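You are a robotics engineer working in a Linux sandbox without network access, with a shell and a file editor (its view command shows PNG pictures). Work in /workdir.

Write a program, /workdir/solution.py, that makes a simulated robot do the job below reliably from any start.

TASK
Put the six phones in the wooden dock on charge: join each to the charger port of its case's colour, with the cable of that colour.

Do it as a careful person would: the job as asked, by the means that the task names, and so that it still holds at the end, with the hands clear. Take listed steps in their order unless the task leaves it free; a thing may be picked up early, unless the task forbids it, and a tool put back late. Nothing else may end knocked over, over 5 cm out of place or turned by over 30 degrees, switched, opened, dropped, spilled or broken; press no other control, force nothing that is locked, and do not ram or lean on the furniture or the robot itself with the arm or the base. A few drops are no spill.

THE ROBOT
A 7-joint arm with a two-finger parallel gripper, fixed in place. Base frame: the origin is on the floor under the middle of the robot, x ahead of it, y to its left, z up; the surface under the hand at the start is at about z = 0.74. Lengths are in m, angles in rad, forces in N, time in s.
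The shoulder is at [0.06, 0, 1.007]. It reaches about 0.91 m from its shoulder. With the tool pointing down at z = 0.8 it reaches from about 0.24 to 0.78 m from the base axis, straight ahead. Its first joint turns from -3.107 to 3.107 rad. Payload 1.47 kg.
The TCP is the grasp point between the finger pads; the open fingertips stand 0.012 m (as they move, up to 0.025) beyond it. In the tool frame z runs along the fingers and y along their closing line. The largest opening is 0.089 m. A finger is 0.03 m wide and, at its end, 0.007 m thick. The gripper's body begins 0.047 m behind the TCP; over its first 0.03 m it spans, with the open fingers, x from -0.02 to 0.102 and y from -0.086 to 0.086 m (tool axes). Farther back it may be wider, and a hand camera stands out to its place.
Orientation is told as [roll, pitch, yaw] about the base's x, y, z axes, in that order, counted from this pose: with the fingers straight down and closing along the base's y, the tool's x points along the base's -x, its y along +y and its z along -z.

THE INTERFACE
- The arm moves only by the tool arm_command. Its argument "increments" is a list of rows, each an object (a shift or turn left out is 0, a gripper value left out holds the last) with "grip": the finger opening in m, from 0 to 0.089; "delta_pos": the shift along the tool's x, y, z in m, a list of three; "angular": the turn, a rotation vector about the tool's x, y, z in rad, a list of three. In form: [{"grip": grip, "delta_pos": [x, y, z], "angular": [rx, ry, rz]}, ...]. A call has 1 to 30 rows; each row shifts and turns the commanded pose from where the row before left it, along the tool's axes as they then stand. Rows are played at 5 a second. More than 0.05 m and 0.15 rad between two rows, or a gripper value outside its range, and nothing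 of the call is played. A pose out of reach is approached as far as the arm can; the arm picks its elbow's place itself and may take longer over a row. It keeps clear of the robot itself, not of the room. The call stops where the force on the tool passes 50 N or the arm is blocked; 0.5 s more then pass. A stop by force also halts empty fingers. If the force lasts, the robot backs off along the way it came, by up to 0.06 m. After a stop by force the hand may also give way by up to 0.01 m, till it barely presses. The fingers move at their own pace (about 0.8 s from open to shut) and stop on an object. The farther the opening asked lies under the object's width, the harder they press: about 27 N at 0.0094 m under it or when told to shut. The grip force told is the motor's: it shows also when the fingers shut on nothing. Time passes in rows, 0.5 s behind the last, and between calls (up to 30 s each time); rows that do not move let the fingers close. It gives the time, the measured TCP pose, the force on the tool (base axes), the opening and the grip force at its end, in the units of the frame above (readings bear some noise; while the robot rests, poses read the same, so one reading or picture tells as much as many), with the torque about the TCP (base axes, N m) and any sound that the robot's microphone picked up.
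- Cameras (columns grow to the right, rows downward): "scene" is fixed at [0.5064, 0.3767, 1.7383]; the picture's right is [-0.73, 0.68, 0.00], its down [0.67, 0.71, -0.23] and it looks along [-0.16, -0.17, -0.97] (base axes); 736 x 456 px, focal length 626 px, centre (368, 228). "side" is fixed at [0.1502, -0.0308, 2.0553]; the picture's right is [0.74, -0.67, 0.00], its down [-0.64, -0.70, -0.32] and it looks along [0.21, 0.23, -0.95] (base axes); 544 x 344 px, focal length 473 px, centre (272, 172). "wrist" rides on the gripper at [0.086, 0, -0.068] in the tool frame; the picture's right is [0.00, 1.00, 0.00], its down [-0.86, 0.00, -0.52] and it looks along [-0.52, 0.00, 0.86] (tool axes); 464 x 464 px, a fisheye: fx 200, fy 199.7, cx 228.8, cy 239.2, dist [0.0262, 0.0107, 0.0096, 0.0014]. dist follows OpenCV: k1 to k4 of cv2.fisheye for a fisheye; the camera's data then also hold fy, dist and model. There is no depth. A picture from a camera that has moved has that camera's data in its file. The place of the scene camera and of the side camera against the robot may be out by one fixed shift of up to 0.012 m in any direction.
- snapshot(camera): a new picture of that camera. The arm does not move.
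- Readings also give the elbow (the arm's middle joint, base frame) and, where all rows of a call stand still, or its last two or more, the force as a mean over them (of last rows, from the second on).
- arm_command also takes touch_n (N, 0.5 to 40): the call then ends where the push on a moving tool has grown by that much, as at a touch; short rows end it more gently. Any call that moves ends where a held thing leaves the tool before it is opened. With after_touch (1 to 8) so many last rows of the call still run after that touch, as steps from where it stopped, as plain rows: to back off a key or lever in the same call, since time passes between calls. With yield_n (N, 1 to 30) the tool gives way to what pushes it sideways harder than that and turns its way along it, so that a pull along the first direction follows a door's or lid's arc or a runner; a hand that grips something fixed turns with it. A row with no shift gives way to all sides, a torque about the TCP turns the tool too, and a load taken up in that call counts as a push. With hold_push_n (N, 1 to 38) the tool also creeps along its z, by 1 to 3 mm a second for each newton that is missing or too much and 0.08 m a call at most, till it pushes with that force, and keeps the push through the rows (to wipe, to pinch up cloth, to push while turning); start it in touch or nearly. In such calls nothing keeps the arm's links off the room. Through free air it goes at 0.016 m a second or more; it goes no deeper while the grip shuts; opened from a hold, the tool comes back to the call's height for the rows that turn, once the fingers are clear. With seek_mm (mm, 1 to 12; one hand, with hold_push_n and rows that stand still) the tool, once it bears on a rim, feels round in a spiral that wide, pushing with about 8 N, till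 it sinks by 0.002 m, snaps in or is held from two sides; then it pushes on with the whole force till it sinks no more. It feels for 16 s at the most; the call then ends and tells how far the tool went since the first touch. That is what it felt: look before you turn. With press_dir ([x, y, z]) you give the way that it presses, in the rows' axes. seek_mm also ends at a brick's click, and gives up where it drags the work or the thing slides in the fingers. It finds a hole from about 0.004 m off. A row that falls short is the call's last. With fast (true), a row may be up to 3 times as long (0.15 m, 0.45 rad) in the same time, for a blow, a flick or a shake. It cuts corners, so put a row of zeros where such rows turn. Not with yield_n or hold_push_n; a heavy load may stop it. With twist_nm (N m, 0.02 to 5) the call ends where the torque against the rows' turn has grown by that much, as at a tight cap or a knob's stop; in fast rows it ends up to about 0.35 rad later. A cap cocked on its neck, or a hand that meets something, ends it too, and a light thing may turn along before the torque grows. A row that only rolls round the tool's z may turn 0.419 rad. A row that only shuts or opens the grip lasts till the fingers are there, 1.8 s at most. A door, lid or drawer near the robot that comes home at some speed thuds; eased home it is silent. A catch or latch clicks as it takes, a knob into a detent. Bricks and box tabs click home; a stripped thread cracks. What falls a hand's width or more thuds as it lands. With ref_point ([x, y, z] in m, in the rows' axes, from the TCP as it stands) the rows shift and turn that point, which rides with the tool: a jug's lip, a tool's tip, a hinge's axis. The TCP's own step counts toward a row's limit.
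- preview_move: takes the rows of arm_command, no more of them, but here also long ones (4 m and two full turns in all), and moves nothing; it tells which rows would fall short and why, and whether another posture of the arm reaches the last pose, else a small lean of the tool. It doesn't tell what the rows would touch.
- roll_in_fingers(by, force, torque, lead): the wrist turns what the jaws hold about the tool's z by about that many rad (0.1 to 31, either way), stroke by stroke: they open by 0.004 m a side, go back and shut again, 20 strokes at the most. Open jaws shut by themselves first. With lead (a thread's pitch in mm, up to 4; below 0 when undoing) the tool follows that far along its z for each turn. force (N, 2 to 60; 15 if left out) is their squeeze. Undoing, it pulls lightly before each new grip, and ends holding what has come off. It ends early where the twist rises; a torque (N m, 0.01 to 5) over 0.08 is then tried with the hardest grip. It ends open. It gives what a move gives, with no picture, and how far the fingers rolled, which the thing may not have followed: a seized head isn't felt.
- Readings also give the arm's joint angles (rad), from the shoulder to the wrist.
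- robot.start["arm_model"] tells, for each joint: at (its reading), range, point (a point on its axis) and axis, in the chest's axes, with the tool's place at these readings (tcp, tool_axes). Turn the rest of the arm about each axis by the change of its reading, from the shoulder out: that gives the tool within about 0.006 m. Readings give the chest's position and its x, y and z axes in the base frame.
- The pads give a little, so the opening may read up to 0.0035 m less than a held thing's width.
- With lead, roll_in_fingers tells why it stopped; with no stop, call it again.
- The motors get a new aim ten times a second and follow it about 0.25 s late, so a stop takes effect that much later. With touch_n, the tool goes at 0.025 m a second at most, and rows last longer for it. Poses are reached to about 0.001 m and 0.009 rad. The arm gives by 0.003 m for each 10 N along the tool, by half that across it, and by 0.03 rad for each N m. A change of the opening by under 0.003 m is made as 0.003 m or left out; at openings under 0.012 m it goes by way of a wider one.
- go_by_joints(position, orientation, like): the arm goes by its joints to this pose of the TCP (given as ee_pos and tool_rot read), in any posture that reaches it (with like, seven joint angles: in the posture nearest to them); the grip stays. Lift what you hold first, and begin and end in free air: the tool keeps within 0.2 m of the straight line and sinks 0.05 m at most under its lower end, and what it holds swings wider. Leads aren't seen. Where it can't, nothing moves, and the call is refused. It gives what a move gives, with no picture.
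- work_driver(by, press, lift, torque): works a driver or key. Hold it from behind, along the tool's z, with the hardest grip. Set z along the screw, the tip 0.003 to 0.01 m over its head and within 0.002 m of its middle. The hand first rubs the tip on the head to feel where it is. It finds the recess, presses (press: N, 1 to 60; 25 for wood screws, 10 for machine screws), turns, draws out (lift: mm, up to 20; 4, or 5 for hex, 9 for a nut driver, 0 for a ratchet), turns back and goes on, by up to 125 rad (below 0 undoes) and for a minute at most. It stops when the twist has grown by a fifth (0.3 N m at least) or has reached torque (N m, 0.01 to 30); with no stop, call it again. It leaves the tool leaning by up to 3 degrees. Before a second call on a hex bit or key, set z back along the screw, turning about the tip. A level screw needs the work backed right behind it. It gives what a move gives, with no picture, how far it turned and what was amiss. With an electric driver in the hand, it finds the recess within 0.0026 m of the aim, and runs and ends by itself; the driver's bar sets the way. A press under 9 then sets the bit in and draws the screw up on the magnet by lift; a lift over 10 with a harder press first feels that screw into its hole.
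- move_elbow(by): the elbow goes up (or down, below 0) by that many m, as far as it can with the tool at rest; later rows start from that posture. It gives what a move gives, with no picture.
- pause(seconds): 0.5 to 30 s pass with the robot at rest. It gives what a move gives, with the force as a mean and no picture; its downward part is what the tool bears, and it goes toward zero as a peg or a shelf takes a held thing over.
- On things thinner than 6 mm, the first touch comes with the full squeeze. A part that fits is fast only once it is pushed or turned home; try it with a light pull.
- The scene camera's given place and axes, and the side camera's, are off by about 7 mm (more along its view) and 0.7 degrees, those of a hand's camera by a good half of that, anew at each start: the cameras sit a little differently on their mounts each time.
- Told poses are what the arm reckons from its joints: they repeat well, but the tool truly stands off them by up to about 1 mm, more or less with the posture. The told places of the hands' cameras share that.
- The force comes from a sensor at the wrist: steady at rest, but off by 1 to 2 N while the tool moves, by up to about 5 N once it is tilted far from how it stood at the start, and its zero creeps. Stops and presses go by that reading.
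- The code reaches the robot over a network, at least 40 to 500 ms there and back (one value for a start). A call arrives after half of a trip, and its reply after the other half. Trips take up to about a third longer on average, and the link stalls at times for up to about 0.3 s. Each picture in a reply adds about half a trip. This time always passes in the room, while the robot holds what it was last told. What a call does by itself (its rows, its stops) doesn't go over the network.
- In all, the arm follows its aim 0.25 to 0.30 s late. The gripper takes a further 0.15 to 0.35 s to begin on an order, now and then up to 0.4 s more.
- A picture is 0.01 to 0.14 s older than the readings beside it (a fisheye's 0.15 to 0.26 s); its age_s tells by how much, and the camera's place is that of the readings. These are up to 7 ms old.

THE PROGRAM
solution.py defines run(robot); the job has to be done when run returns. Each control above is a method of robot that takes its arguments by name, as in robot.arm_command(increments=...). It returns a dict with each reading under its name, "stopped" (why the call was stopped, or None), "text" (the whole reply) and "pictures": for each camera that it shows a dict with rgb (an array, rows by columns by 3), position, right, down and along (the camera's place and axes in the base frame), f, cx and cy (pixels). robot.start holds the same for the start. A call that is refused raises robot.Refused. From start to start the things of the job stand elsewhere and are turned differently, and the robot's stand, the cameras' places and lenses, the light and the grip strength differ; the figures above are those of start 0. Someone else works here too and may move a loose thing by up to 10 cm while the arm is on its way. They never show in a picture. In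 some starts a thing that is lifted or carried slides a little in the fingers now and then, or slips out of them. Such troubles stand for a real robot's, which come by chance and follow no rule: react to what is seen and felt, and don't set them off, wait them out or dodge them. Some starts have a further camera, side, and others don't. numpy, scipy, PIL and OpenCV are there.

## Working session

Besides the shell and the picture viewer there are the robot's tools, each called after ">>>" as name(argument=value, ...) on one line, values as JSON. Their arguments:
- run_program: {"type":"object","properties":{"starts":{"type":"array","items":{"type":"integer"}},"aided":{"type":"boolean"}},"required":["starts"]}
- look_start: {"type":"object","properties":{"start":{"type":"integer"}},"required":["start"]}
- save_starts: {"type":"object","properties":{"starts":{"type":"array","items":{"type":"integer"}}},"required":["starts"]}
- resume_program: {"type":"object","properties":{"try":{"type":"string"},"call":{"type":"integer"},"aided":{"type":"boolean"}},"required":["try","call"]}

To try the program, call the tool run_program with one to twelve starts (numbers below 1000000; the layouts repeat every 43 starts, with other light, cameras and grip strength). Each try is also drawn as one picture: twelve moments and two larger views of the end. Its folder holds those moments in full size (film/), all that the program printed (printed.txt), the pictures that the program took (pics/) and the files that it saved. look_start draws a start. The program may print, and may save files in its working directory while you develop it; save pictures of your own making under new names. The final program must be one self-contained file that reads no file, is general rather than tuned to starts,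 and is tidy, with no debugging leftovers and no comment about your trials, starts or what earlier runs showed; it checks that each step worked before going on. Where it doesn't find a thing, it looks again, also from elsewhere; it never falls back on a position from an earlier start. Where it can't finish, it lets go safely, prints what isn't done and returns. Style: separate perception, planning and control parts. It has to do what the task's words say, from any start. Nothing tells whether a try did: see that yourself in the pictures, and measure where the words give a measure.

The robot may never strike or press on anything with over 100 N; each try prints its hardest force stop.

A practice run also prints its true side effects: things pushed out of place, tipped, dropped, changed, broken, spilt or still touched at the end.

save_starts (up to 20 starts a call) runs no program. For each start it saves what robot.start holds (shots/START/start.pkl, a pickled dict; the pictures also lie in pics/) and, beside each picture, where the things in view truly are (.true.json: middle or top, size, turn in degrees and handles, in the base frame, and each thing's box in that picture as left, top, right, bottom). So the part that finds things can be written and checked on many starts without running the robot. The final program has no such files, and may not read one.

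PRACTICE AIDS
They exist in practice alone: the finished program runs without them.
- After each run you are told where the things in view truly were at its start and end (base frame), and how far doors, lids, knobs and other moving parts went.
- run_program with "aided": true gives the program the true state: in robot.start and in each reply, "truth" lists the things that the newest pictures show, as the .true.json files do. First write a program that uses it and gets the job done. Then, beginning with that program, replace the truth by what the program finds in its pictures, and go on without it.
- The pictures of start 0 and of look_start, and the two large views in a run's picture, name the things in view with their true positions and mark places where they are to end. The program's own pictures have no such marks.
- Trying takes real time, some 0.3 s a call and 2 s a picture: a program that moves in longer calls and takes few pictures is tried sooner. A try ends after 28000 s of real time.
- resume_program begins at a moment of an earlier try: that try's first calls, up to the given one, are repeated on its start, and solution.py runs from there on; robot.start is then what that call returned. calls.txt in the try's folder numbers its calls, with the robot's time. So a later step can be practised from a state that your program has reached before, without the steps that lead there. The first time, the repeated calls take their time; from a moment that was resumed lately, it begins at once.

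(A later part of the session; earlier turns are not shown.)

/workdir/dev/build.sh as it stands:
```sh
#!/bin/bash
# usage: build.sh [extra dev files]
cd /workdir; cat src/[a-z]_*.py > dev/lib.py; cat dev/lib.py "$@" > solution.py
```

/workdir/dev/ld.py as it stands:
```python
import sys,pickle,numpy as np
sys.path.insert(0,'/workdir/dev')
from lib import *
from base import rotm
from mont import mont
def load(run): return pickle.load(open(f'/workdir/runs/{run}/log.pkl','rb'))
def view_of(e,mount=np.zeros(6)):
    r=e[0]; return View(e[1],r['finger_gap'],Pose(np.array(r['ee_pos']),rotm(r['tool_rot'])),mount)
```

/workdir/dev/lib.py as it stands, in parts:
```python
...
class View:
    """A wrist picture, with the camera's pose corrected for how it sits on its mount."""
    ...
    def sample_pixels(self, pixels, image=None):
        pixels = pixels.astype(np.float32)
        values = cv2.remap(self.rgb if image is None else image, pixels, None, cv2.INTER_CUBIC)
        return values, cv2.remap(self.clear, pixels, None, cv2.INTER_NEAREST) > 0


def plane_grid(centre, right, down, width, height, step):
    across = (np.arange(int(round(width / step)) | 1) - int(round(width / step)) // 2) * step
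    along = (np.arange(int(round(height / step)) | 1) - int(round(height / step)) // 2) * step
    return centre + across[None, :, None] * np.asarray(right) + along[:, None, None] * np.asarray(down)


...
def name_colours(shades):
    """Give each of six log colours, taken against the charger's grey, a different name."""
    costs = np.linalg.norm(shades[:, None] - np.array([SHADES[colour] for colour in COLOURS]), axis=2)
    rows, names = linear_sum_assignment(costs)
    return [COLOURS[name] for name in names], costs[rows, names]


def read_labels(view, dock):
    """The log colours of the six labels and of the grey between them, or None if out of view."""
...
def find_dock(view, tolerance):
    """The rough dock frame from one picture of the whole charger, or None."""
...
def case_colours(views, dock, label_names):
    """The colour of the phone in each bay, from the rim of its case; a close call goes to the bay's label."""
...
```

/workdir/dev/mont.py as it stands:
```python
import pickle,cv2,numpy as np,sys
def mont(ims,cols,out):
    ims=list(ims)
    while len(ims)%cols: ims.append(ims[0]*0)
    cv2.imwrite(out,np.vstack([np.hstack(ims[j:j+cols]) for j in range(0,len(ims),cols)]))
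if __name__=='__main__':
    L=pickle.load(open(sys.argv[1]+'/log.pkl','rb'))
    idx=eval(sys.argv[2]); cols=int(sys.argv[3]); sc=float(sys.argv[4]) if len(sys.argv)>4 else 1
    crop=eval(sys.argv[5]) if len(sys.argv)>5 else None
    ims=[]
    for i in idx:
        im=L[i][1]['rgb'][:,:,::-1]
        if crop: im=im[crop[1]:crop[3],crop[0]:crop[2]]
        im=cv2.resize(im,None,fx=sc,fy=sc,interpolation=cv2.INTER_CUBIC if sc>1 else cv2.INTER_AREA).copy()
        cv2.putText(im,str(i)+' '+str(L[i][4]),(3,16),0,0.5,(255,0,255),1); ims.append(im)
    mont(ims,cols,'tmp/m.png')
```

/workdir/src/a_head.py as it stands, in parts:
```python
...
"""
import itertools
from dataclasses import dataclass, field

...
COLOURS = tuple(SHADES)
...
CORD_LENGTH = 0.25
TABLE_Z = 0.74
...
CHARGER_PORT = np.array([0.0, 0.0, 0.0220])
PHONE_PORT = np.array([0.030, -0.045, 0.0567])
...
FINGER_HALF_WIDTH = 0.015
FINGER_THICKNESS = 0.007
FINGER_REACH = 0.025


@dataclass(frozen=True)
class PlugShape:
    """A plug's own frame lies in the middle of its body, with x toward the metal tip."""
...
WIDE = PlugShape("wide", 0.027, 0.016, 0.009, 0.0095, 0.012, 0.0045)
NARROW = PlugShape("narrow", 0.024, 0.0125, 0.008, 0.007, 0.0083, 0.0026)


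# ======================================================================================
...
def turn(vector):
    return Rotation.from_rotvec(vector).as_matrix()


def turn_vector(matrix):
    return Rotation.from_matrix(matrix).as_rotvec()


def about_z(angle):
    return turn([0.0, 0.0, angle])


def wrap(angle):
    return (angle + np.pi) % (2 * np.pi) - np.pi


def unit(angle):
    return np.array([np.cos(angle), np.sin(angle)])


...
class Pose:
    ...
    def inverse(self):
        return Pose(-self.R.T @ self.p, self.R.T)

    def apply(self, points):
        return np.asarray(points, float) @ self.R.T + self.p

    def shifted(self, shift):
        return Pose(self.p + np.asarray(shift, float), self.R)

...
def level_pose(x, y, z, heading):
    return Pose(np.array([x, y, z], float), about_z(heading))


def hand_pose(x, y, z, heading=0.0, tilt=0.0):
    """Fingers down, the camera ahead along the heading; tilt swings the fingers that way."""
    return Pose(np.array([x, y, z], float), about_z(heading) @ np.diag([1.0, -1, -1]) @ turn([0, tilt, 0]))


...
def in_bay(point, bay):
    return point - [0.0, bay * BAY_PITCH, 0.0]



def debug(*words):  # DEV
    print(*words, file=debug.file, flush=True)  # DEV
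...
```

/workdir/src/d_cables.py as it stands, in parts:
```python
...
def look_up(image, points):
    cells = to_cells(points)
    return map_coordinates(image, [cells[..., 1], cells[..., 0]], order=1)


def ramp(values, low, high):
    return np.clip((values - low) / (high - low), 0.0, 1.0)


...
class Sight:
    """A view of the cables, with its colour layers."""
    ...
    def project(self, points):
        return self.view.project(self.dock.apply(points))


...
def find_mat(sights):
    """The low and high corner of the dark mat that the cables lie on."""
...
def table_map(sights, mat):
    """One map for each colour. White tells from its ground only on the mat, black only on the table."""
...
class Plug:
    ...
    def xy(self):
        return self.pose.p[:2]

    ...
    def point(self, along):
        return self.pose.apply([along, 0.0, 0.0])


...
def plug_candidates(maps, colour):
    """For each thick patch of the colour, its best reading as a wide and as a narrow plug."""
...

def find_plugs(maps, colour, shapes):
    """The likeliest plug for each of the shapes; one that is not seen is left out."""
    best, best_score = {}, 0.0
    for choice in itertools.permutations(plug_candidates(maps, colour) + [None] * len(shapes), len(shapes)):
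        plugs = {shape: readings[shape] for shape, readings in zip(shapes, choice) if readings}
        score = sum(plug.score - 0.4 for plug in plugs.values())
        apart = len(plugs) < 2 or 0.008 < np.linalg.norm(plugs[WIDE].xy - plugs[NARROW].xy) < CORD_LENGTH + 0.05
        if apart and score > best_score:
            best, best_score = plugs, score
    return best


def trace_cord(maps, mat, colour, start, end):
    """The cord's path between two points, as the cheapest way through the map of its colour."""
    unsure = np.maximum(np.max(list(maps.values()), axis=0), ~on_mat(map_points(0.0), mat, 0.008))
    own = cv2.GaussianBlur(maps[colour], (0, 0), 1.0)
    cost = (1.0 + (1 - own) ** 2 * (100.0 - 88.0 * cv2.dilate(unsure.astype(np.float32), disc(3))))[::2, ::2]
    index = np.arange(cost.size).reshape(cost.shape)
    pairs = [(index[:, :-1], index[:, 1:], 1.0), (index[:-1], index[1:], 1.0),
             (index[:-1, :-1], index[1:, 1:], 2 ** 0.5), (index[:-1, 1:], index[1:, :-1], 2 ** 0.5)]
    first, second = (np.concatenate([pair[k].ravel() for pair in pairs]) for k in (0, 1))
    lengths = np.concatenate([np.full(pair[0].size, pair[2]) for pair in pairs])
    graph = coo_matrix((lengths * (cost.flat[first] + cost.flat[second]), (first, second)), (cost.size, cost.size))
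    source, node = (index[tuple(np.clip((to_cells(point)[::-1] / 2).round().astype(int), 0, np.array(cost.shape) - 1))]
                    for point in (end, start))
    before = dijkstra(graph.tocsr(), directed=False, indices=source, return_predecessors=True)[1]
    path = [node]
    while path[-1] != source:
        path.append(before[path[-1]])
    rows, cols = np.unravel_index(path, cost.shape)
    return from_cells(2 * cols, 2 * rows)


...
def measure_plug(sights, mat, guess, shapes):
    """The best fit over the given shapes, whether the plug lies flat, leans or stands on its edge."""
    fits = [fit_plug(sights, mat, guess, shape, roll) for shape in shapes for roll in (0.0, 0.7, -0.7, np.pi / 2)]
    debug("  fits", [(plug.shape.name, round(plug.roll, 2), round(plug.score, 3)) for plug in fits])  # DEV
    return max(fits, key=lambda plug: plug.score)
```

```bash
cd /workdir; cat >> src/d_cables.py <<'EOF'


@dataclass
class Cable:
    colour: str
    plugs: dict
    cord: np.ndarray


@dataclass
class Table:
    """What one survey shows: a map for each colour, and the loose plugs and cord of each cable."""
    maps: dict
    cables: dict


def read_table(sights, mat, ports, seated):
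    maps = table_map(sights, mat)
    cables = {}
    for colour in COLOURS:
        plugs = find_plugs(maps, colour, {shape: ports[colour, shape] for shape in SHAPES if (colour, shape) in seated})
        ends = [plugs[shape].point(-shape.length / 2) if shape in plugs else ports[colour, shape] - [0.035, 0, 0]
                for shape in SHAPES if shape in plugs or (colour, shape) in seated]
        cord = trace_cord(maps, mat, colour, *ends) if plugs and len(ends) == 2 else np.zeros((0, 2))
        cables[colour] = Cable(colour, plugs, cord)
    return Table(maps, cables)


def plug_shown(sight, plug):
    """The share of a plug's top that a picture shows in the plug's colour."""
    top = plane_grid(np.zeros(3), [1, 0, 0], [0, 1, 0], plug.shape.length - 0.006, 0.004, 0.001)
    shown, seen = sight.view.sample_pixels(sight.project(plug.pose.apply(top)), sight.layers[plug.colour])
    return float(shown[seen].mean()) if seen.any() else 1.0
EOF
python3 - <<'EOF'
s=open('/workdir/src/d_cables.py').read()
a=s.index('def find_plugs'); b=s.index('def trace_cord')
s=s[:a]+'''def find_plugs(maps, colour, seated):
    """The likeliest loose plugs of a colour by shape; seated gives the ports of those that are plugged in."""
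    shapes = [shape for shape in SHAPES if shape not in seated]
    candidates = [readings for readings in plug_candidates(maps, colour)
                  if all(np.linalg.norm(readings[WIDE].xy - port[:2] + [0.018, 0]) > 0.02 for port in seated.values())]
    best, best_score = {}, 0.0
    for choice in itertools.permutations(candidates + [None] * len(shapes), len(shapes)):
        plugs = {shape: readings[shape] for shape, readings in zip(shapes, choice) if readings}
        ends = [plug.xy for plug in plugs.values()] + [port[:2] for port in seated.values()]
        score = sum(plug.score - 0.5 for plug in plugs.values())
        if score > best_score and (len(ends) < 2 or 0.008 < np.linalg.norm(ends[0] - ends[1]) < CORD_LENGTH + 0.05):
            best, best_score = plugs, score
    return best


'''+s[b:]
open('/workdir/src/d_cables.py','w').write(s)
s=open('/workdir/src/a_head.py').read()
s=s.replace('''0.0083, 0.0026)
''','''0.0083, 0.0026)
SHAPES = (WIDE, NARROW)
''')
s=s.replace("import itertools\n","import functools\nimport itertools\n")
s=s.replace("FINGER_REACH = 0.025\n","FINGER_REACH = 0.025\nSHOULDER = np.array([0.06, 0.0, 1.007])\nWRIST_TO_TCP = 0.247\nWRIST_REACH = 0.705\n")
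open('/workdir/src/a_head.py','w').write(s)
EOF
cat > src/e_plan.py <<'EOF'

# ======================================================================================
# Planning: grips and reach
# ======================================================================================

def within_reach(hand):
    return np.linalg.norm(hand.p - WRIST_TO_TCP * hand.R[:, 2] - SHOULDER) <= WRIST_REACH


def leaned(hand):
    """The hand's pose, leaned back toward the robot as far as its reach demands."""
    outward = (hand.p - SHOULDER) * [1, 1, 0]
    axis = np.cross(outward, [0.0, 0.0, 1.0]) / np.linalg.norm(outward)
    poses = [Pose(hand.p, turn(axis * angle) @ hand.R) for angle in np.arange(0.0, 0.9, 0.02)]
    return next((pose for pose in poses if within_reach(pose)), poses[-1])


def grip_on(length, height, tilt):
    """The hand in the frame of a body that it holds by its sides, clear of its front and of the table."""
    hand = hand_pose(0.0, 0.0, 0.0, 0.0, tilt)
    front_corner = np.array([length / 2 - 0.0028, 0.0, 0.0008 - height / 2 + 2 * FINGER_HALF_WIDTH * np.sin(tilt)])
    return hand.shifted(front_corner - hand.R @ [FINGER_HALF_WIDTH, 0.0, FINGER_REACH])


def plan_grip(length, height, lying, goals):
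    """The least tilted grip that reaches a body where it lies and at its goals, and the hand's pose for taking it.

    For the taking alone the hand may also roll a little: the closing fingers line the body up.
    """
    for tilt, roll in sorted(itertools.product(np.arange(0.0, 0.5, 0.025), (0.0, 0.08, -0.08, 0.16, -0.16)),
                             key=lambda pair: pair[0] + 1.5 * abs(pair[1])):
        grip = grip_on(length, height, tilt)
        taking = lying @ Pose(np.array([0.0, 0.0, 0.012 * abs(roll)]), turn([roll, 0.0, 0.0])) @ grip
        if within_reach(taking) and all(within_reach(goal @ grip) for goal in goals):
            break
    return grip, taking


# ======================================================================================
# Planning: which cable next, and where to lay it. Costs are in units of one parking move.
# ======================================================================================

HANG = np.array([-0.076, -0.028])
LANDINGS = [np.array([x, y]) for x in (-0.06, -0.045, -0.08, -0.1) for y in (-0.046, -0.036, -0.056)]


def patch(pose, along, across, step=0.001):
    """The points of a rectangle, given by its limits in a pose's frame."""
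    grid = np.meshgrid(np.arange(*along, step), np.arange(*across, step), [0.0])
    return pose.apply(np.stack(grid, axis=-1).reshape(-1, 3))


def finger_prints(plug, clearance=0.004):
    """The two patches of table that the fingers come down on."""
    shape = plug.shape
    pose = level_pose(*plug.pose.p, plug.pose.heading)
    along = (shape.length / 2 - 0.033, shape.length / 2 - 0.002)
    inner, outer = shape.width / 2 + 0.002, shape.width / 2 + clearance + FINGER_THICKNESS + 0.001
    return np.vstack([patch(pose, along, (inner, outer)), patch(pose, along, (-outer, -inner))])


def covered_area(image, points):
    return float(look_up(image, points).sum())


def hindrance(table, plug, other):
    """The cost of lifting a cable by this plug while the cable of another colour lies where it does."""
    own, others, shape = table.maps[plug.colour], table.maps[other], plug.shape
    body = patch(plug.pose, (-shape.length / 2 - 0.015, shape.length / 2), (-shape.width / 2, shape.width / 2))
    cord = table.cables[plug.colour].cord
    on_top = np.maximum(look_up(others, cord) - look_up(own, cord), 0).sum() if len(cord) else 0.0
    return (3.0 * ramp(covered_area(others, finger_prints(plug)), 8, 60)
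            + 3.0 * ramp(covered_area(others, body), 15, 50) + 1.3 * ramp(on_top, 0.2, 1.2))


def in_loop(points, ports, colour):
    """Which of the points lie under the loop that a cable makes once it is plugged in."""
    left, right = ports[colour, WIDE][1] + 0.008, ports[colour, NARROW][1] - 0.014
    return (points[:, 0] > -0.145) & (points[:, 1] < left) & (points[:, 1] > right)


def loop_hindrance(cable, ports, other):
    """The cost of lifting a cable once the cable of another colour is plugged in."""
    cost = 0.0
    for shape, plug in cable.plugs.items():
        if shape is WIDE:
            cost += 3.0 * ramp(in_loop(finger_prints(plug), ports, other).mean(), 0.0, 0.15)
        else:
            cost += 0.5 * in_loop(plug.pose.p[None], ports, other).mean()
    return cost


def landing_cost(table, ports, colour, landing, other):
    """The cost of laying a narrow plug at a landing place while another cable lies where it does."""
    pose = level_pose(*(ports[colour, WIDE][:2] + landing), 0.0, 0.0)
    inner = covered_area(table.maps[other], patch(pose, (-0.028, 0.024), (-0.018, 0.018)))
    outer = covered_area(table.maps[other], patch(pose, (-0.04, 0.032), (-0.027, 0.027)))
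    return 2.0 * ramp(inner, 5, 60) + 0.8 * ramp(outer, 5, 200)


@dataclass
class Step:
    kind: str
    plug: Plug
    place: np.ndarray = None


def choose_step(table, ports, seated, setbacks):
    """The first step of the cheapest way to plug in all cables, parking some out of the way first."""
    for colour in COLOURS:
        plug = table.cables[colour].plugs.get(NARROW)
        if plug and (colour, WIDE) in seated and setbacks[colour, NARROW] < 3:
            return Step("narrow", plug)
    loose = [colour for colour in COLOURS if WIDE in table.cables[colour].plugs and setbacks[colour, WIDE] < 8]
    pairs = list(itertools.permutations(loose, 2))
    hinder = {(a, b): hindrance(table, table.cables[a].plugs[WIDE], b) for a, b in pairs}
    looped = {(a, b): loop_hindrance(table.cables[a], ports, b) for a, b in pairs}
    crowd = {(a, b): np.array([landing_cost(table, ports, a, landing, b) for landing in LANDINGS]) for a, b in pairs}
    detour = 5.0 * np.linalg.norm((np.array(LANDINGS) - LANDINGS[0]) * [1, 3], axis=1)

    @functools.lru_cache(maxsize=None)
    def cheapest(lying, parked):
        options = [] if lying or parked else [(0.0, None)]
        done = [colour for colour in loose if colour not in lying | parked]
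        for colour in sorted(lying | parked):
            others = lying - {colour}
            lift = 0.0
            if colour in lying:
                lift = (sum(hinder[colour, other] for other in others) + sum(looped[colour, other] for other in done)
                        + 0.3 * setbacks[colour, WIDE] * len(others))
                options.append((lift + 1.0 + 0.01 * len(others) + cheapest(others, parked | {colour})[0],
                                ("park", colour, None)))
            landings = detour + sum(crowd[colour, other] for other in others)
            options.append((lift + landings.min() + cheapest(others, parked - {colour})[0],
                            ("wide", colour, LANDINGS[landings.argmin()])))
        return min(options, key=lambda option: option[0])

    cost, first = cheapest(frozenset(loose), frozenset())
    debug("plan", round(cost, 2), first)  # DEV
    if first is None:
        return None
    kind, colour, landing = first
    plug = table.cables[colour].plugs[WIDE]
    return Step(kind, plug, parking_place(table, ports, plug) if kind == "park" else ports[colour, WIDE][:2] + landing)


def parking_place(table, ports, plug):
    """A place for a cable's narrow plug, with the wide one beside it, clear of all loops to come."""
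    others = np.max([image for colour, image in table.maps.items() if colour != plug.colour], axis=0)
    wides = [cable.plugs[WIDE] for cable in table.cables.values() if WIDE in cable.plugs and cable.colour != plug.colour]

    def cost(place):
        pose = level_pose(*place, 0.0, 0.0)
        wide = patch(pose, (-0.03, 0.028), (0.02, 0.07), 0.002)
        whole = patch(pose, (-0.14, 0.025), (-0.014, 0.058), 0.002)
        buried = [abs(pose.inverse().apply(other.pose.p)[:2] - [-0.055, 0.022]) < [0.11, 0.06] for other in wides]
        return (sum(3.0 * ramp(in_loop(wide, ports, colour).mean(), 0.0, 0.1) for colour in COLOURS if colour != plug.colour)
                + 3.0 * ramp(4 * covered_area(others, wide), 5, 150) + 1.5 * ramp(4 * covered_area(others, whole), 10, 400)
                + 3.0 * sum(np.all(inside) for inside in buried) + 1.0 * np.linalg.norm(place - plug.xy) + 2.0 * abs(place[0] + 0.14))

    places = [np.array([x, y]) for x in (-0.12, -0.15, -0.175, -0.19) for y in np.arange(-0.55, 0.011, 0.01)]
    debug("parking", min(map(cost, places)))  # DEV
    return min(places, key=cost)
EOF
cat > src/f_arm.py <<'EOF'

# ======================================================================================
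# Control: the arm
# ======================================================================================

TOOL_AT_REST = np.diag([-1.0, 1.0, -1.0])


class Arm:
    """Moves the hand to poses in the base frame, keeping track of the pose last commanded."""

    def __init__(self, robot):
        self.robot = robot
        self.reading = robot.start
        self.aim = self.pose

    @property
    def pose(self):
        turned = Rotation.from_euler("xyz", self.reading["tool_rot"]).as_matrix()
        return Pose(np.array(self.reading["ee_pos"], float), turned @ TOOL_AT_REST)

    @property
    def gap(self):
        return self.reading["finger_gap"]

    @property
    def force(self):
        return np.array(self.reading["contact_force"], float)

    def heard(self, sound):
        return any("heard" in line and sound in line for line in self.reading["text"].splitlines())

    def picture(self):
        return self.robot.snapshot(camera="wrist")["pictures"]["wrist"]

    def unfold(self, target):
        """Go to a pose by the joints, into a posture with the elbow up and the wrist untwisted."""
        bearing = np.arctan2(*(target.p - SHOULDER)[1::-1])
        posture = [bearing, 0.0, 0.0, 1.9, 0.0, 1.2, wrap(bearing - target.heading)]
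        angles = Rotation.from_matrix(target.R @ TOOL_AT_REST).as_euler("xyz")
        try:
            self.reading = self.robot.go_by_joints(position=target.p.tolist(), orientation=angles.tolist(),
                                                   like=[float(angle) for angle in posture])
            self.aim = self.pose
        except self.robot.Refused:
            pass
        self.move(target, rest=2)

    def play(self, poses, rest=0, grip=None, **options):
        """Go through the poses, one a row. Returns False where the arm was stopped on the way."""
        poses = list(poses)
        poses += [poses[-1] if poses else self.aim] * rest
        for first in range(0, len(poses), 30):
            rows = []
            for pose in poses[first:first + 30]:
                step, self.aim = self.aim.inverse() @ pose, pose
                rows.append({"delta_pos": step.p.tolist(), "angular": turn_vector(step.R).tolist()})
            if grip is not None:
                rows[0]["grip"] = float(grip)
            self.reading = self.robot.arm_command(increments=rows, **options)
            if self.reading["stopped"] or "hold_push_n" in options:
                self.aim = self.pose
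                return not self.reading["stopped"]
        return True

    def path(self, start, target, step=0.045, eased=False):
        """Poses along the straight line; the hand turns by the way that keeps its last joint in range."""
        bearings = [np.arctan2(*(pose.p - SHOULDER)[1::-1]) for pose in (start, target)]
        headings = [bearing + wrap(pose.heading - bearing) for bearing, pose in zip(bearings, (start, target))]
        swing = headings[1] - headings[0]
        lean = turn_vector(start.R.T @ about_z(-swing) @ target.R)
        length = max(np.linalg.norm(target.p - start.p) / step, (abs(swing) + np.linalg.norm(lean)) / 0.14, 1e-6)
        shares = np.linspace(0.0, 1.0, 1 + int(np.ceil(max(2 * length, 5) if eased else length)))[1:]
        if eased:
            shares -= np.sin(2 * np.pi * shares) / (2 * np.pi)
        return [Pose(start.p + share * (target.p - start.p), about_z(share * swing) @ start.R @ turn(share * lean))
                for share in shares]

    def move(self, *targets, step=0.045, eased=False, **options):
        legs = [self.path(start, target, step, eased) for start, target in zip((self.aim,) + targets, targets)]
        return self.play(itertools.chain(*legs), **options)

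    def settle(self, target, **options):
        """Move through free air, and then take out what error the readings show."""
        moved = self.move(target, rest=2, **options)
        for _ in range(2):
            error = target.inverse() @ self.pose
            if not moved or (np.linalg.norm(error.p) < 0.0008 and np.linalg.norm(turn_vector(error.R)) < 0.012):
                break
            self.aim = self.pose
            moved = self.move(target, rest=2)
        return moved

    def set_grip(self, opening):
        self.reading = self.robot.arm_command(increments=[{"grip": float(opening)}])

    def rise(self, height, **options):
        """Straight up to a height, unless the hand is there already."""
        if self.aim.p[2] < height - 0.002:
            self.move(leaned(self.aim.shifted([0.0, 0.0, height - self.aim.p[2]])), **options)
EOF
cat > src/g_job.py <<'EOF'

# ======================================================================================
# Control: the job
# ======================================================================================

TRAVEL_HEIGHT = 0.11
CARRY_HEIGHT = 0.265


@dataclass
class Hold:
    """A plug in the fingers: the hand's pose in its frame, and how it looked when it was taken."""
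    plug: Plug
    grip: Pose
    gap: float
    look: View


class Job:
    def __init__(self, robot):
        self.arm = Arm(robot)
        self.mount = np.zeros(6)
        self.dock = None
        self.mat = None
        self.ports = {}
        self.seated = set()
        self.setbacks = {key: 0 for key in itertools.product(COLOURS, SHAPES)}

    # ---------------------------------------------------------------- looking

    def view(self):
        return View(self.arm.picture(), self.arm.gap, self.arm.pose, self.mount)

    def view_from(self, hand, grip=None):
        self.arm.move(leaned(self.dock @ hand), rest=3, grip=grip)
        return self.view()

    def locate_dock(self):
        """Find the charger from high up, then calibrate the camera on it from close by."""
        for bearing, radius, heading in ((0.25, 0.38, 0.4), (0.6, 0.42, 0.8), (-0.2, 0.4, 0.0), (0.2, 0.5, 0.4),
                                         (1.1, 0.42, 1.2), (-0.7, 0.42, -0.7)):
            self.arm.unfold(hand_pose(*(SHOULDER[:2] + radius * unit(bearing)), TABLE_Z + 0.29, heading, 0.3))
            self.dock = find_dock(self.view(), 0.9)
            if self.dock is None or not within_reach(self.dock @ hand_pose(-0.12, -0.225, 0.25, 0.0, 0.3)):
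                continue
            overview = self.view_from(hand_pose(-0.12, -0.225, 0.25, 0.0, 0.3))
            self.dock = find_dock(overview, 0.6)
            if self.dock is not None and self.calibrate(*read_labels(overview, self.dock)):
                return True
        return False

    def calibrate(self, labels, grey):
        stations = ([(-0.07, y, 0.095, 1.9, 0.0) for y in (-0.42, -0.24, -0.06)]
                    + [(-0.07, y, 0.095, 0.0, 0.45) for y in (-0.09, -0.4)]
                    + [(-0.07, y, 0.095, -1.9, 0.0) for y in (-0.41, -0.23, -0.05)])
        views = [self.view_from(hand_pose(*station), grip=0.02) for station in stations]
        result = calibrate(views, self.dock, labels)
        if result is None:
            return False
        self.mount, dock = result
        self.dock = level_pose(*dock.p[:2], TABLE_Z, dock.heading)
        label_names = name_colours(labels - grey)[0]
        case_names = case_colours(views, dock, label_names)
        for colour in COLOURS:
            self.ports[colour, WIDE] = in_bay(CHARGER_PORT, label_names.index(colour))
            self.ports[colour, NARROW] = in_bay(PHONE_PORT, case_names.index(colour))
        return True

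    def survey(self):
        self.arm.rise(TABLE_Z + TRAVEL_HEIGHT)
        stops = [0.0, -0.175, -0.35, -0.525]
        if self.dock.inverse().apply(self.arm.aim.p)[1] < stops[1] - 0.09:
            stops.reverse()
        sights = [Sight(self.view_from(hand_pose(-0.18, y, 0.15), grip=0.089), self.dock) for y in stops]
        if self.mat is None:
            self.mat = find_mat(sights)
        return read_table(sights, self.mat, self.ports, self.seated)

    def inspect(self, colour, shape, place):
        """Measure a plug that should lie near a place, in two close views. None where it is not there."""
        self.arm.rise(TABLE_Z + TRAVEL_HEIGHT - 0.025)
        sights = [Sight(self.view_from(hand_pose(place[0] - 0.075, place[1] + side, 0.085), grip=0.026), self.dock)
                  for side in (0.05, -0.05)]
        seated = {kind: self.ports[colour, kind] for kind in SHAPES if (colour, kind) in self.seated}
        found = find_plugs(table_map(sights, self.mat), colour, seated)
        guess = min(found.values(), key=lambda plug: np.linalg.norm(plug.xy - place), default=None)
        if guess is None or np.linalg.norm(guess.xy - place) > 0.06:
            return None
        plug = measure_plug(sights, self.mat, guess, [kind for kind in SHAPES if kind not in seated])
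        debug("plug", colour, plug.shape.name, (plug.pose.p * 1000).round(1), "h %.0f p %.0f r %.0f" % tuple(np.degrees([plug.pose.heading, plug.pitch, plug.roll])), round(plug.score, 2))  # DEV
        return plug if plug.shape is shape and plug.score > 0.7 else None

    # ---------------------------------------------------------------- handling

    def seat_of(self, colour, shape):
        return level_pose(*self.ports[colour, shape] - [shape.length / 2, 0.0, 0.0], 0.0)

    def holding(self, hold):
        return abs(self.arm.gap - hold.gap) < 0.002

    def take(self, plug, goals):
        """Grip a plug that lies flat. None, with the hand open and up, where that fails."""
        arm, shape = self.arm, plug.shape
        height = shape.height / 2 if plug.pose.p[2] < shape.height / 2 + 0.0025 else plug.pose.p[2]
        lying = self.dock @ level_pose(*plug.xy, height, plug.pose.heading)
        grip, taking = plan_grip(shape.length, shape.height, lying, [self.dock @ goal for goal in goals])
        arm.move(taking.shifted([0, 0, 0.06]), grip=shape.width + 0.009)
        arm.settle(taking.shifted([0, 0, 0.025]))
        if plug_shown(Sight(self.view(), self.dock), plug) > 0.4:
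            arm.move(taking.shifted([0, 0, 0.012]))
            arm.move(taking, step=0.002, touch_n=5.0, rest=1)
            short = arm.pose.p[2] - taking.p[2]
            if short < 0.004:
                arm.set_grip(0.0)
                if abs(arm.gap - shape.width) < 0.0014:
                    return Hold(plug, grip.shifted([0, 0, arm.pose.p[2] - taking.p[2]]), arm.gap, self.view())
        debug("take failed", arm.gap)  # DEV
        self.let_go(shape.width)
        return None

    def let_go(self, width):
        self.arm.set_grip(max(width, min(self.arm.gap, width + 0.005)) + 0.008)
        self.arm.rise(self.arm.aim.p[2] + 0.02, step=0.01)
        self.arm.rise(TABLE_Z + TRAVEL_HEIGHT)

    def hand_at(self, hold, x, y, z, heading=0.0, pitch=0.0):
        """The hand's pose that puts a held plug at a place, pitched further up where the reach demands it."""
        for raised in np.arange(pitch, 0.9, 0.03):
            hand = self.dock @ Pose(np.array([x, y, z]), about_z(heading) @ turn([0.0, -raised, 0.0])) @ hold.grip
            if within_reach(hand):
                return hand
        return leaned(self.dock @ level_pose(x, y, z, heading) @ hold.grip)

    def carry(self, hold, landing, end):
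        """Lift a cable clear by its wide plug, set its narrow plug down at landing and bring the wide one to end."""
        arm, plug = self.arm, hold.plug
        heading = plug.pose.heading
        over = np.minimum(plug.xy + 0.04 * unit(heading), [max(plug.xy[0], -0.02), np.inf])
        above = landing - HANG
        return (arm.move(self.hand_at(hold, *plug.xy, 0.03, heading), step=0.012)
                and arm.move(self.hand_at(hold, *over, CARRY_HEIGHT, heading), eased=True, step=0.04)
                and arm.move(self.hand_at(hold, *above, CARRY_HEIGHT), eased=True, step=0.025, rest=6)
                and arm.move(self.hand_at(hold, *above, CARRY_HEIGHT - 0.035), step=0.008)
                and arm.move(self.hand_at(hold, *end, 0.07), step=0.016)
                and self.holding(hold))

    def push_home(self, hold, run_up):
        """Push a held plug into its port, feel for the port if it does not go in, and try it with a light pull."""
        arm, shape = self.arm, hold.plug.shape
        seat = self.dock @ self.seat_of(hold.plug.colour, shape) @ hold.grip
        inward = self.dock.R[:, 0]
        if not arm.settle(seat.shifted(-inward * (shape.tip_length + run_up)), step=0.02):
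            return False
        self.view()  # DEV
        free = arm.force @ inward
        arm.move(seat.shifted(inward * 0.003), step=0.0015, touch_n=16.0, rest=1)
        snapped = arm.heard("snap")
        if not snapped and self.holding(hold):
            arm.play([], rest=5, hold_push_n=20.0, seek_mm=4.0, press_dir=(seat.R.T @ inward).tolist())
            snapped = arm.heard("snap")
        debug("pushed", snapped, ((arm.pose.p - seat.p) @ self.dock.R * 1000).round(1))  # DEV
        for _ in range(3):
            pull = free - arm.force @ inward
            if -3.5 < pull < -1.5:
                break
            arm.move(arm.aim.shifted(-inward * np.clip((pull + 2.5) * 0.00015, -0.001, 0.004)), rest=3)
        debug("pulled", (arm.force @ inward - free).round(1), ((arm.pose.p - seat.p) @ self.dock.R * 1000).round(1))  # DEV
        return snapped

    def lay_down(self, hold, place):
        """Set a held plug on the table and let go of it."""
        height = hold.plug.shape.height / 2
        self.arm.move(self.hand_at(hold, *place, height + 0.016), step=0.016)
        self.arm.move(self.hand_at(hold, *place, height + 0.0005), step=0.002, touch_n=4.0)
        self.let_go(hold.plug.shape.width)

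    def park(self, step):
        plug = self.inspect(step.plug.colour, WIDE, step.plug.xy)
        hold = plug and self.take(plug, [])
        if not hold:
            return False
        beside = step.place + [0.0, 0.044]
        if not self.carry(hold, step.place, beside):
            self.let_go(WIDE.width)
            return False
        self.lay_down(hold, beside)
        return True

    def join_charger(self, colour, place, landing):
        seat = self.seat_of(colour, WIDE)
        plug = self.inspect(colour, WIDE, place)
        hold = plug and self.take(plug, [seat])
        if not hold:
            return False
        if not self.carry(hold, landing, seat.p[:2] - [0.026, 0.0]):
            self.let_go(WIDE.width)
            return False
        return self.finish(hold, self.push_home(hold, 0.005), seat.p[:2] - [0.045, 0.0])

    def join_phone(self, colour, place):
        seat = self.seat_of(colour, NARROW)
        plug = self.inspect(colour, NARROW, place)
        hold = plug and self.take(plug, [seat])
        if not hold:
            return False
        if not (self.arm.move(self.hand_at(hold, *plug.xy, 0.03, plug.pose.heading), step=0.012)
                and self.arm.move(self.hand_at(hold, seat.p[0] - 0.05, seat.p[1], seat.p[2]), step=0.02)):
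            self.let_go(NARROW.width)
            return False
        return self.finish(hold, self.push_home(hold, 0.024), self.ports[colour, WIDE][:2] + LANDINGS[0])

    def finish(self, hold, home, place):
        """Let go of a plug that is home; draw back one that is not, and lay it down for another try."""
        if home:
            self.seated.add((hold.plug.colour, hold.plug.shape))
        elif self.holding(hold):
            here = self.dock.inverse().apply(self.arm.pose.p)
            self.arm.move(self.arm.aim.shifted(self.dock.R[:, 0] * min(place[0] - here[0], -0.015)), step=0.008)
            self.lay_down(hold, place)
            return False
        self.let_go(hold.plug.shape.width)
        return home

    # ---------------------------------------------------------------- the whole job

    def perform(self, step):
        colour = step.plug.colour
        if step.kind == "park":
            done = self.park(step)
        elif step.kind == "wide":
            done = self.join_charger(colour, step.plug.xy, step.place)
            if done:
                self.join_phone(colour, step.place)
        else:
            done = self.join_phone(colour, step.plug.xy)
        if not done:
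            self.setbacks[colour, step.plug.shape] += 1

    def work(self):
        if not self.locate_dock():
            return "the charger was not found"
        for _ in range(24):
            step = choose_step(self.survey(), self.ports, self.seated, self.setbacks)
            if step is None:
                break
            debug("STEP", step.kind, step.plug.colour, step.plug.xy.round(3), step.place)  # DEV
            self.perform(step)
        missing = [f"{colour} {shape.name}" for colour in COLOURS for shape in SHAPES if (colour, shape) not in self.seated]
        return "these plugs are not in: " + ", ".join(missing) if missing else None


def run(robot):
    job = Job(robot)
    trouble = job.work()
    job.arm.rise(TABLE_Z + 0.2)
    print(f"Not done: {trouble}." if trouble else "All six phones are on charge.")
EOF
cat > dev/wrap.py <<'EOF'

# ---- development proxy
import pickle as _pk, time as _tm
class _Proxy:
    SKIP=('t','ee_pos','tool_rot','contact_force','ft_torque','finger_gap','gripper_force','joint angles','elbow','chest position','chest axes',"joints allow a turn about the tool's z of")
    def __init__(s,r): s.r=r; s.start=r.start; s.Refused=r.Refused; s.n=0; s.pics=[]; s.last=r.start; s.job=None
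    def __getattr__(s,name):
        def call(**k):
            import inspect as _i
            who='/'.join(f.function for f in _i.stack(0)[1:7][::-1] if f.function not in ('play','move','view','picture','work','run','perform','<listcomp>','_run','view_from','<module>','_run_code','_run_module_as_main'))
            l=getattr(s.r,name)(**k); s.n+=1; d=s.job and s.job.dock
            if name=='snapshot':
                pic=dict(l['pictures'][k['camera']]); pic['rgb']=cv2.imencode('.png',pic['rgb'])[1]
                s.pics.append(({q:s.last[q] for q in ('ee_pos','tool_rot','finger_gap')},pic,l.get('truth'),k['camera'],who))
                debug(f'#{s.n} pic{len(s.pics)-1} {who}'); return l
            s.last=l; p=np.array(l['ee_pos']); F=np.array(l['contact_force'])
            if d: p=d.inverse().apply(p); F=F@d.R
            ex=[x[:150] for x in l['text'].split('\n') if x.split(':')[0] not in s.SKIP and 'mean' not in x]
            debug(f"#{s.n} {who} n{len(k.get('increments',[]))} t{l['t']} p{(p*1000).round(1).tolist()} F{F.round(1).tolist()} g{l['finger_gap']}",ex or '')
            return l
        return call
_run=run
_Job=Job
def run(robot):
    global Job
    np.set_printoptions(linewidth=250,suppress=True)
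    debug.file=open('log.txt','w'); P=_Proxy(robot)
    class Job(_Job):
        def __init__(s,r): super().__init__(r); P.job=s
    try: (globals().get('experiment') or _run)(P)
    finally:
        _pk.dump(P.pics,open('log.pkl','wb')); j=P.job
        if j and j.dock: _pk.dump((j.mount,j.dock.p,j.dock.heading),open('cal.pkl','wb'))
EOF
python3 - <<'EOF'
s=open('/workdir/dev/ld.py').read()
s=s.replace("def load(run): return pickle.load(open(f'/workdir/runs/{run}/log.pkl','rb'))","""def load(run):
    L=pickle.load(open(f'/workdir/runs/{run}/log.pkl','rb'))
    for e in L:
        if isinstance(e[1],dict) and e[1]['rgb'].ndim<3: e[1]['rgb']=cv2.imdecode(e[1]['rgb'],1)
    return L
def cal(run):
    mount,p,h=pickle.load(open(f'/workdir/runs/{run}/cal.pkl','rb')); return mount,level_pose(*p,h)""")
open('/workdir/dev/ld.py','w').write(s)
s=open('/workdir/dev/mont.py').read()
s=s.replace("im=L[i][1]['rgb'][:,:,::-1]","im=L[i][1]['rgb']; im=(cv2.imdecode(im,1) if im.ndim<3 else im)[:,:,::-1]").replace("str(L[i][4])","str(L[i][4])[-22:]")
open('/workdir/dev/mont.py','w').write(s)
EOF
bash dev/build.sh dev/wrap.py; cd dev; cat > p1.py <<'EOF'
from c2 import *
ports={(c,s):in_bay(CHARGER_PORT if s is WIDE else PHONE_PORT,i) for i,c in enumerate(COLOURS) for s in SHAPES}
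sb={k:0 for k in ports}
for run in ['011_start0','011_start2']+[f'012_start{s}' for s in range(3,11)]:
    L=load(run); mount,dock=cal(run); t=time.time()
    S=[Sight(view_of(L[i],mount),dock) for i in range(9,13)]
    T=read_table(S,find_mat(S),ports,set()); t1=time.time()
    st=choose_step(T,ports,set(),sb); print(run,st.kind,st.plug.colour,st.place,round(t1-t,1),round(time.time()-t1,1))
EOF
python3 p1.py
```

```text
plan 1.05 ('park', 'black', None)
parking 0.3397827194664671
011_start0 park black [-0.19  0.01] 1.2 0.3
plan 2.06 ('park', 'black', None)
parking 0.13824221567329092
011_start2 park black [-0.175 -0.13 ] 1.2 0.3
plan 2.16 ('park', 'black', None)
parking 0.17293930250395123
012_start3 park black [-0.175 -0.11 ] 1.2 0.3
plan 1.4 ('park', 'red', None)
parking 0.19767192008335555
012_start4 park red [-0.175 -0.21 ] 1.2 0.3
plan 1.5 ('wide', 'black', array([-0.06 , -0.046]))
012_start5 wide black [-0.06  -0.496] 1.1 0.1
plan 0.05 ('wide', 'red', array([-0.06 , -0.046]))
012_start6 wide red [-0.06  -0.046] 1.2 0.1
plan 2.09 ('park', 'black', None)
parking 0.13269538588602503
012_start7 park black [-0.15  0.01] 1.2 0.3
plan 1.04 ('wide', 'red', array([-0.06 , -0.046]))
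012_start8 wide red [-0.06  -0.046] 1.1 0.1
plan 0.6 ('wide', 'black', array([-0.045, -0.036]))
012_start9 wide black [-0.045 -0.486] 1.2 0.1
plan 1.04 ('wide', 'black', array([-0.06 , -0.046]))
012_start10 wide black [-0.06  -0.496] 1.2 0.1
```

```bash
cd /workdir && ls && wc -l src/*.py dev/wrap.py && cat src/a_head.py src/b_view.py
```

```text
dev
pics
runs
shots
solution.py
src
start0
tmp
  130 src/a_head.py
   68 src/b_view.py
  162 src/c_dock.py
  336 src/d_cables.py
  163 src/e_plan.py
  100 src/f_arm.py
  256 src/g_job.py
   33 dev/wrap.py
 1248 total
"""Put six docked phones on charge, each with the cable and the charger port of its colour.

Perception: the wrist camera finds the charger, is calibrated on it, and maps the cables.
Planning:   chooses the next cable, and a free place for every plug that is laid down.
Control:    picks plugs up, pushes them home, and checks each step.
"""
import functools
import itertools
from dataclasses import dataclass, field

import cv2
import numpy as np
from scipy.ndimage import map_coordinates
from scipy.optimize import least_squares, linear_sum_assignment
from scipy.sparse import coo_matrix
from scipy.sparse.csgraph import dijkstra
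from scipy.spatial.transform import Rotation

# ======================================================================================
# The kit and the hand (metres). The dock frame has its origin on the table under the
# charger's leftmost port: x runs into the charger, y to the left, z up.
# ======================================================================================

SHADES = {"red": (0.47, -0.95, -1.1), "yellow": (0.8, 0.6, -0.8), "green": (-0.55, 0.3, -0.42),
          "blue": (-0.68, -0.2, 0.42), "white": (0.83, 0.8, 0.73), "black": (-0.8, -0.8, -0.8)}
COLOURS = tuple(SHADES)
MAT_TINT = np.array([0.05, 0.0, -0.08])
CORD_LENGTH = 0.25
TABLE_Z = 0.74
BAYS = 6
BAY_PITCH = 0.090
CHARGER_PORT = np.array([0.0, 0.0, 0.0220])
PHONE_PORT = np.array([0.030, -0.045, 0.0567])
LABEL = np.array([0.010, 0.0, 0.0356])
LABEL_SIZE = (0.016, 0.028)
PHONE_TOP = 0.063
LAMP = np.array([0.0255, 0.0, 0.0360])

FINGER_HALF_WIDTH = 0.015
FINGER_THICKNESS = 0.007
FINGER_REACH = 0.025
SHOULDER = np.array([0.06, 0.0, 1.007])
WRIST_TO_TCP = 0.247
WRIST_REACH = 0.705


@dataclass(frozen=True)
class PlugShape:
    """A plug's own frame lies in the middle of its body, with x toward the metal tip."""
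    name: str
    length: float
    width: float
    height: float
    tip_length: float
    tip_width: float
    tip_height: float


WIDE = PlugShape("wide", 0.027, 0.016, 0.009, 0.0095, 0.012, 0.0045)
NARROW = PlugShape("narrow", 0.024, 0.0125, 0.008, 0.007, 0.0083, 0.0026)
SHAPES = (WIDE, NARROW)


# ======================================================================================
# Geometry
# ======================================================================================

def turn(vector):
    return Rotation.from_rotvec(vector).as_matrix()


def turn_vector(matrix):
    return Rotation.from_matrix(matrix).as_rotvec()


def about_z(angle):
    return turn([0.0, 0.0, angle])


def wrap(angle):
    return (angle + np.pi) % (2 * np.pi) - np.pi


def unit(angle):
    return np.array([np.cos(angle), np.sin(angle)])


@dataclass
class Pose:
    p: np.ndarray
    R: np.ndarray

    def __matmul__(self, other):
        return Pose(self.p + self.R @ other.p, self.R @ other.R)

    def inverse(self):
        return Pose(-self.R.T @ self.p, self.R.T)

    def apply(self, points):
        return np.asarray(points, float) @ self.R.T + self.p

    def shifted(self, shift):
        return Pose(self.p + np.asarray(shift, float), self.R)

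    @property
    def heading(self):
        return float(np.arctan2(self.R[1, 0], self.R[0, 0]))


def level_pose(x, y, z, heading):
    return Pose(np.array([x, y, z], float), about_z(heading))


def hand_pose(x, y, z, heading=0.0, tilt=0.0):
    """Fingers down, the camera ahead along the heading; tilt swings the fingers that way."""
    return Pose(np.array([x, y, z], float), about_z(heading) @ np.diag([1.0, -1, -1]) @ turn([0, tilt, 0]))


def box_corners(low, high):
    return np.array(list(itertools.product(*zip(low, high))), float)


def in_bay(point, bay):
    return point - [0.0, bay * BAY_PITCH, 0.0]



def debug(*words):  # DEV
    print(*words, file=debug.file, flush=True)  # DEV
debug.file = None  # DEV

# ======================================================================================
# Perception: pictures
# ======================================================================================

class View:
    """A wrist picture, with the camera's pose corrected for how it sits on its mount."""

    def __init__(self, picture, gap, hand, mount=np.zeros(6)):
        self.picture, self.gap, self.hand = picture, gap, hand
        self.rgb = picture["rgb"].astype(np.float32)
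        axes = np.array([picture["right"], picture["down"], picture["along"]]).T
        self.told = Pose(np.array(picture["position"], float), Rotation.from_matrix(axes).as_matrix())
        self.set_mount(mount)
        self.clear = self._clear_pixels()

    def set_mount(self, mount):
        self.camera = self.told @ Pose(mount[:3], turn(mount[3:]))

    def project(self, points):
        pic = self.picture
        local = (np.asarray(points, float) - self.camera.p) @ self.camera.R
        radius = np.maximum(np.hypot(local[..., 0], local[..., 1]), 1e-9)
        angle = np.arctan2(radius, local[..., 2])
        scale = angle * (1 + angle ** 2 * np.polyval(np.asarray(pic["dist"])[::-1], angle ** 2)) / radius
        return np.stack([pic["cx"] + pic["f"] * scale * local[..., 0],
                         pic["cy"] + pic["fy"] * scale * local[..., 1]], axis=-1)

    def _clear_pixels(self):
        """The pixels inside the lens circle that the hand does not cover."""
        rows, cols = self.rgb.shape[:2]
        mask = np.zeros((rows, cols), np.uint8)
        cv2.circle(mask, (cols // 2, rows // 2), min(rows, cols) // 2 - 6, 1, -1)
        half = self.gap / 2
        reach = FINGER_REACH - 0.013 * (self.gap / 0.089) ** 3
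        parts = [((-0.016, half - 0.0005, -0.05), (0.016, half + 0.011, reach + 0.001)),
                 ((-0.017, half, -0.05), (0.017, half + 0.022, reach - 0.028)),
                 ((-0.02, half, -0.07), (0.02, half + 0.05, reach - 0.05))]
        for (low, high), side in itertools.product(parts, (1, -1)):
            pixels = self.project(self.hand.apply(box_corners(low, high) * [1, side, 1]))
            cv2.fillConvexPoly(mask, cv2.convexHull(np.round(pixels).astype(np.int32)), 0)
        mask[int(self.project(self.hand.apply([0.0, 0.0, -0.036]))[1]):] = 0
        return mask

    def sample(self, points, image=None):
        """The picture's values at a 2-D array of points, and which of them are in view."""
        return self.sample_pixels(self.project(points), image)

    def sample_pixels(self, pixels, image=None):
        pixels = pixels.astype(np.float32)
        values = cv2.remap(self.rgb if image is None else image, pixels, None, cv2.INTER_CUBIC)
        return values, cv2.remap(self.clear, pixels, None, cv2.INTER_NEAREST) > 0


def plane_grid(centre, right, down, width, height, step):
    across = (np.arange(int(round(width / step)) | 1) - int(round(width / step)) // 2) * step
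    along = (np.arange(int(round(height / step)) | 1) - int(round(height / step)) // 2) * step
    return centre + across[None, :, None] * np.asarray(right) + along[:, None, None] * np.asarray(down)


def disc(diameter):
    size = int(round(diameter)) | 1
    return cv2.getStructuringElement(cv2.MORPH_ELLIPSE, (size, size))


def log_colour(rgb):
    return np.log(np.maximum(rgb, 0) + 12.0)
```

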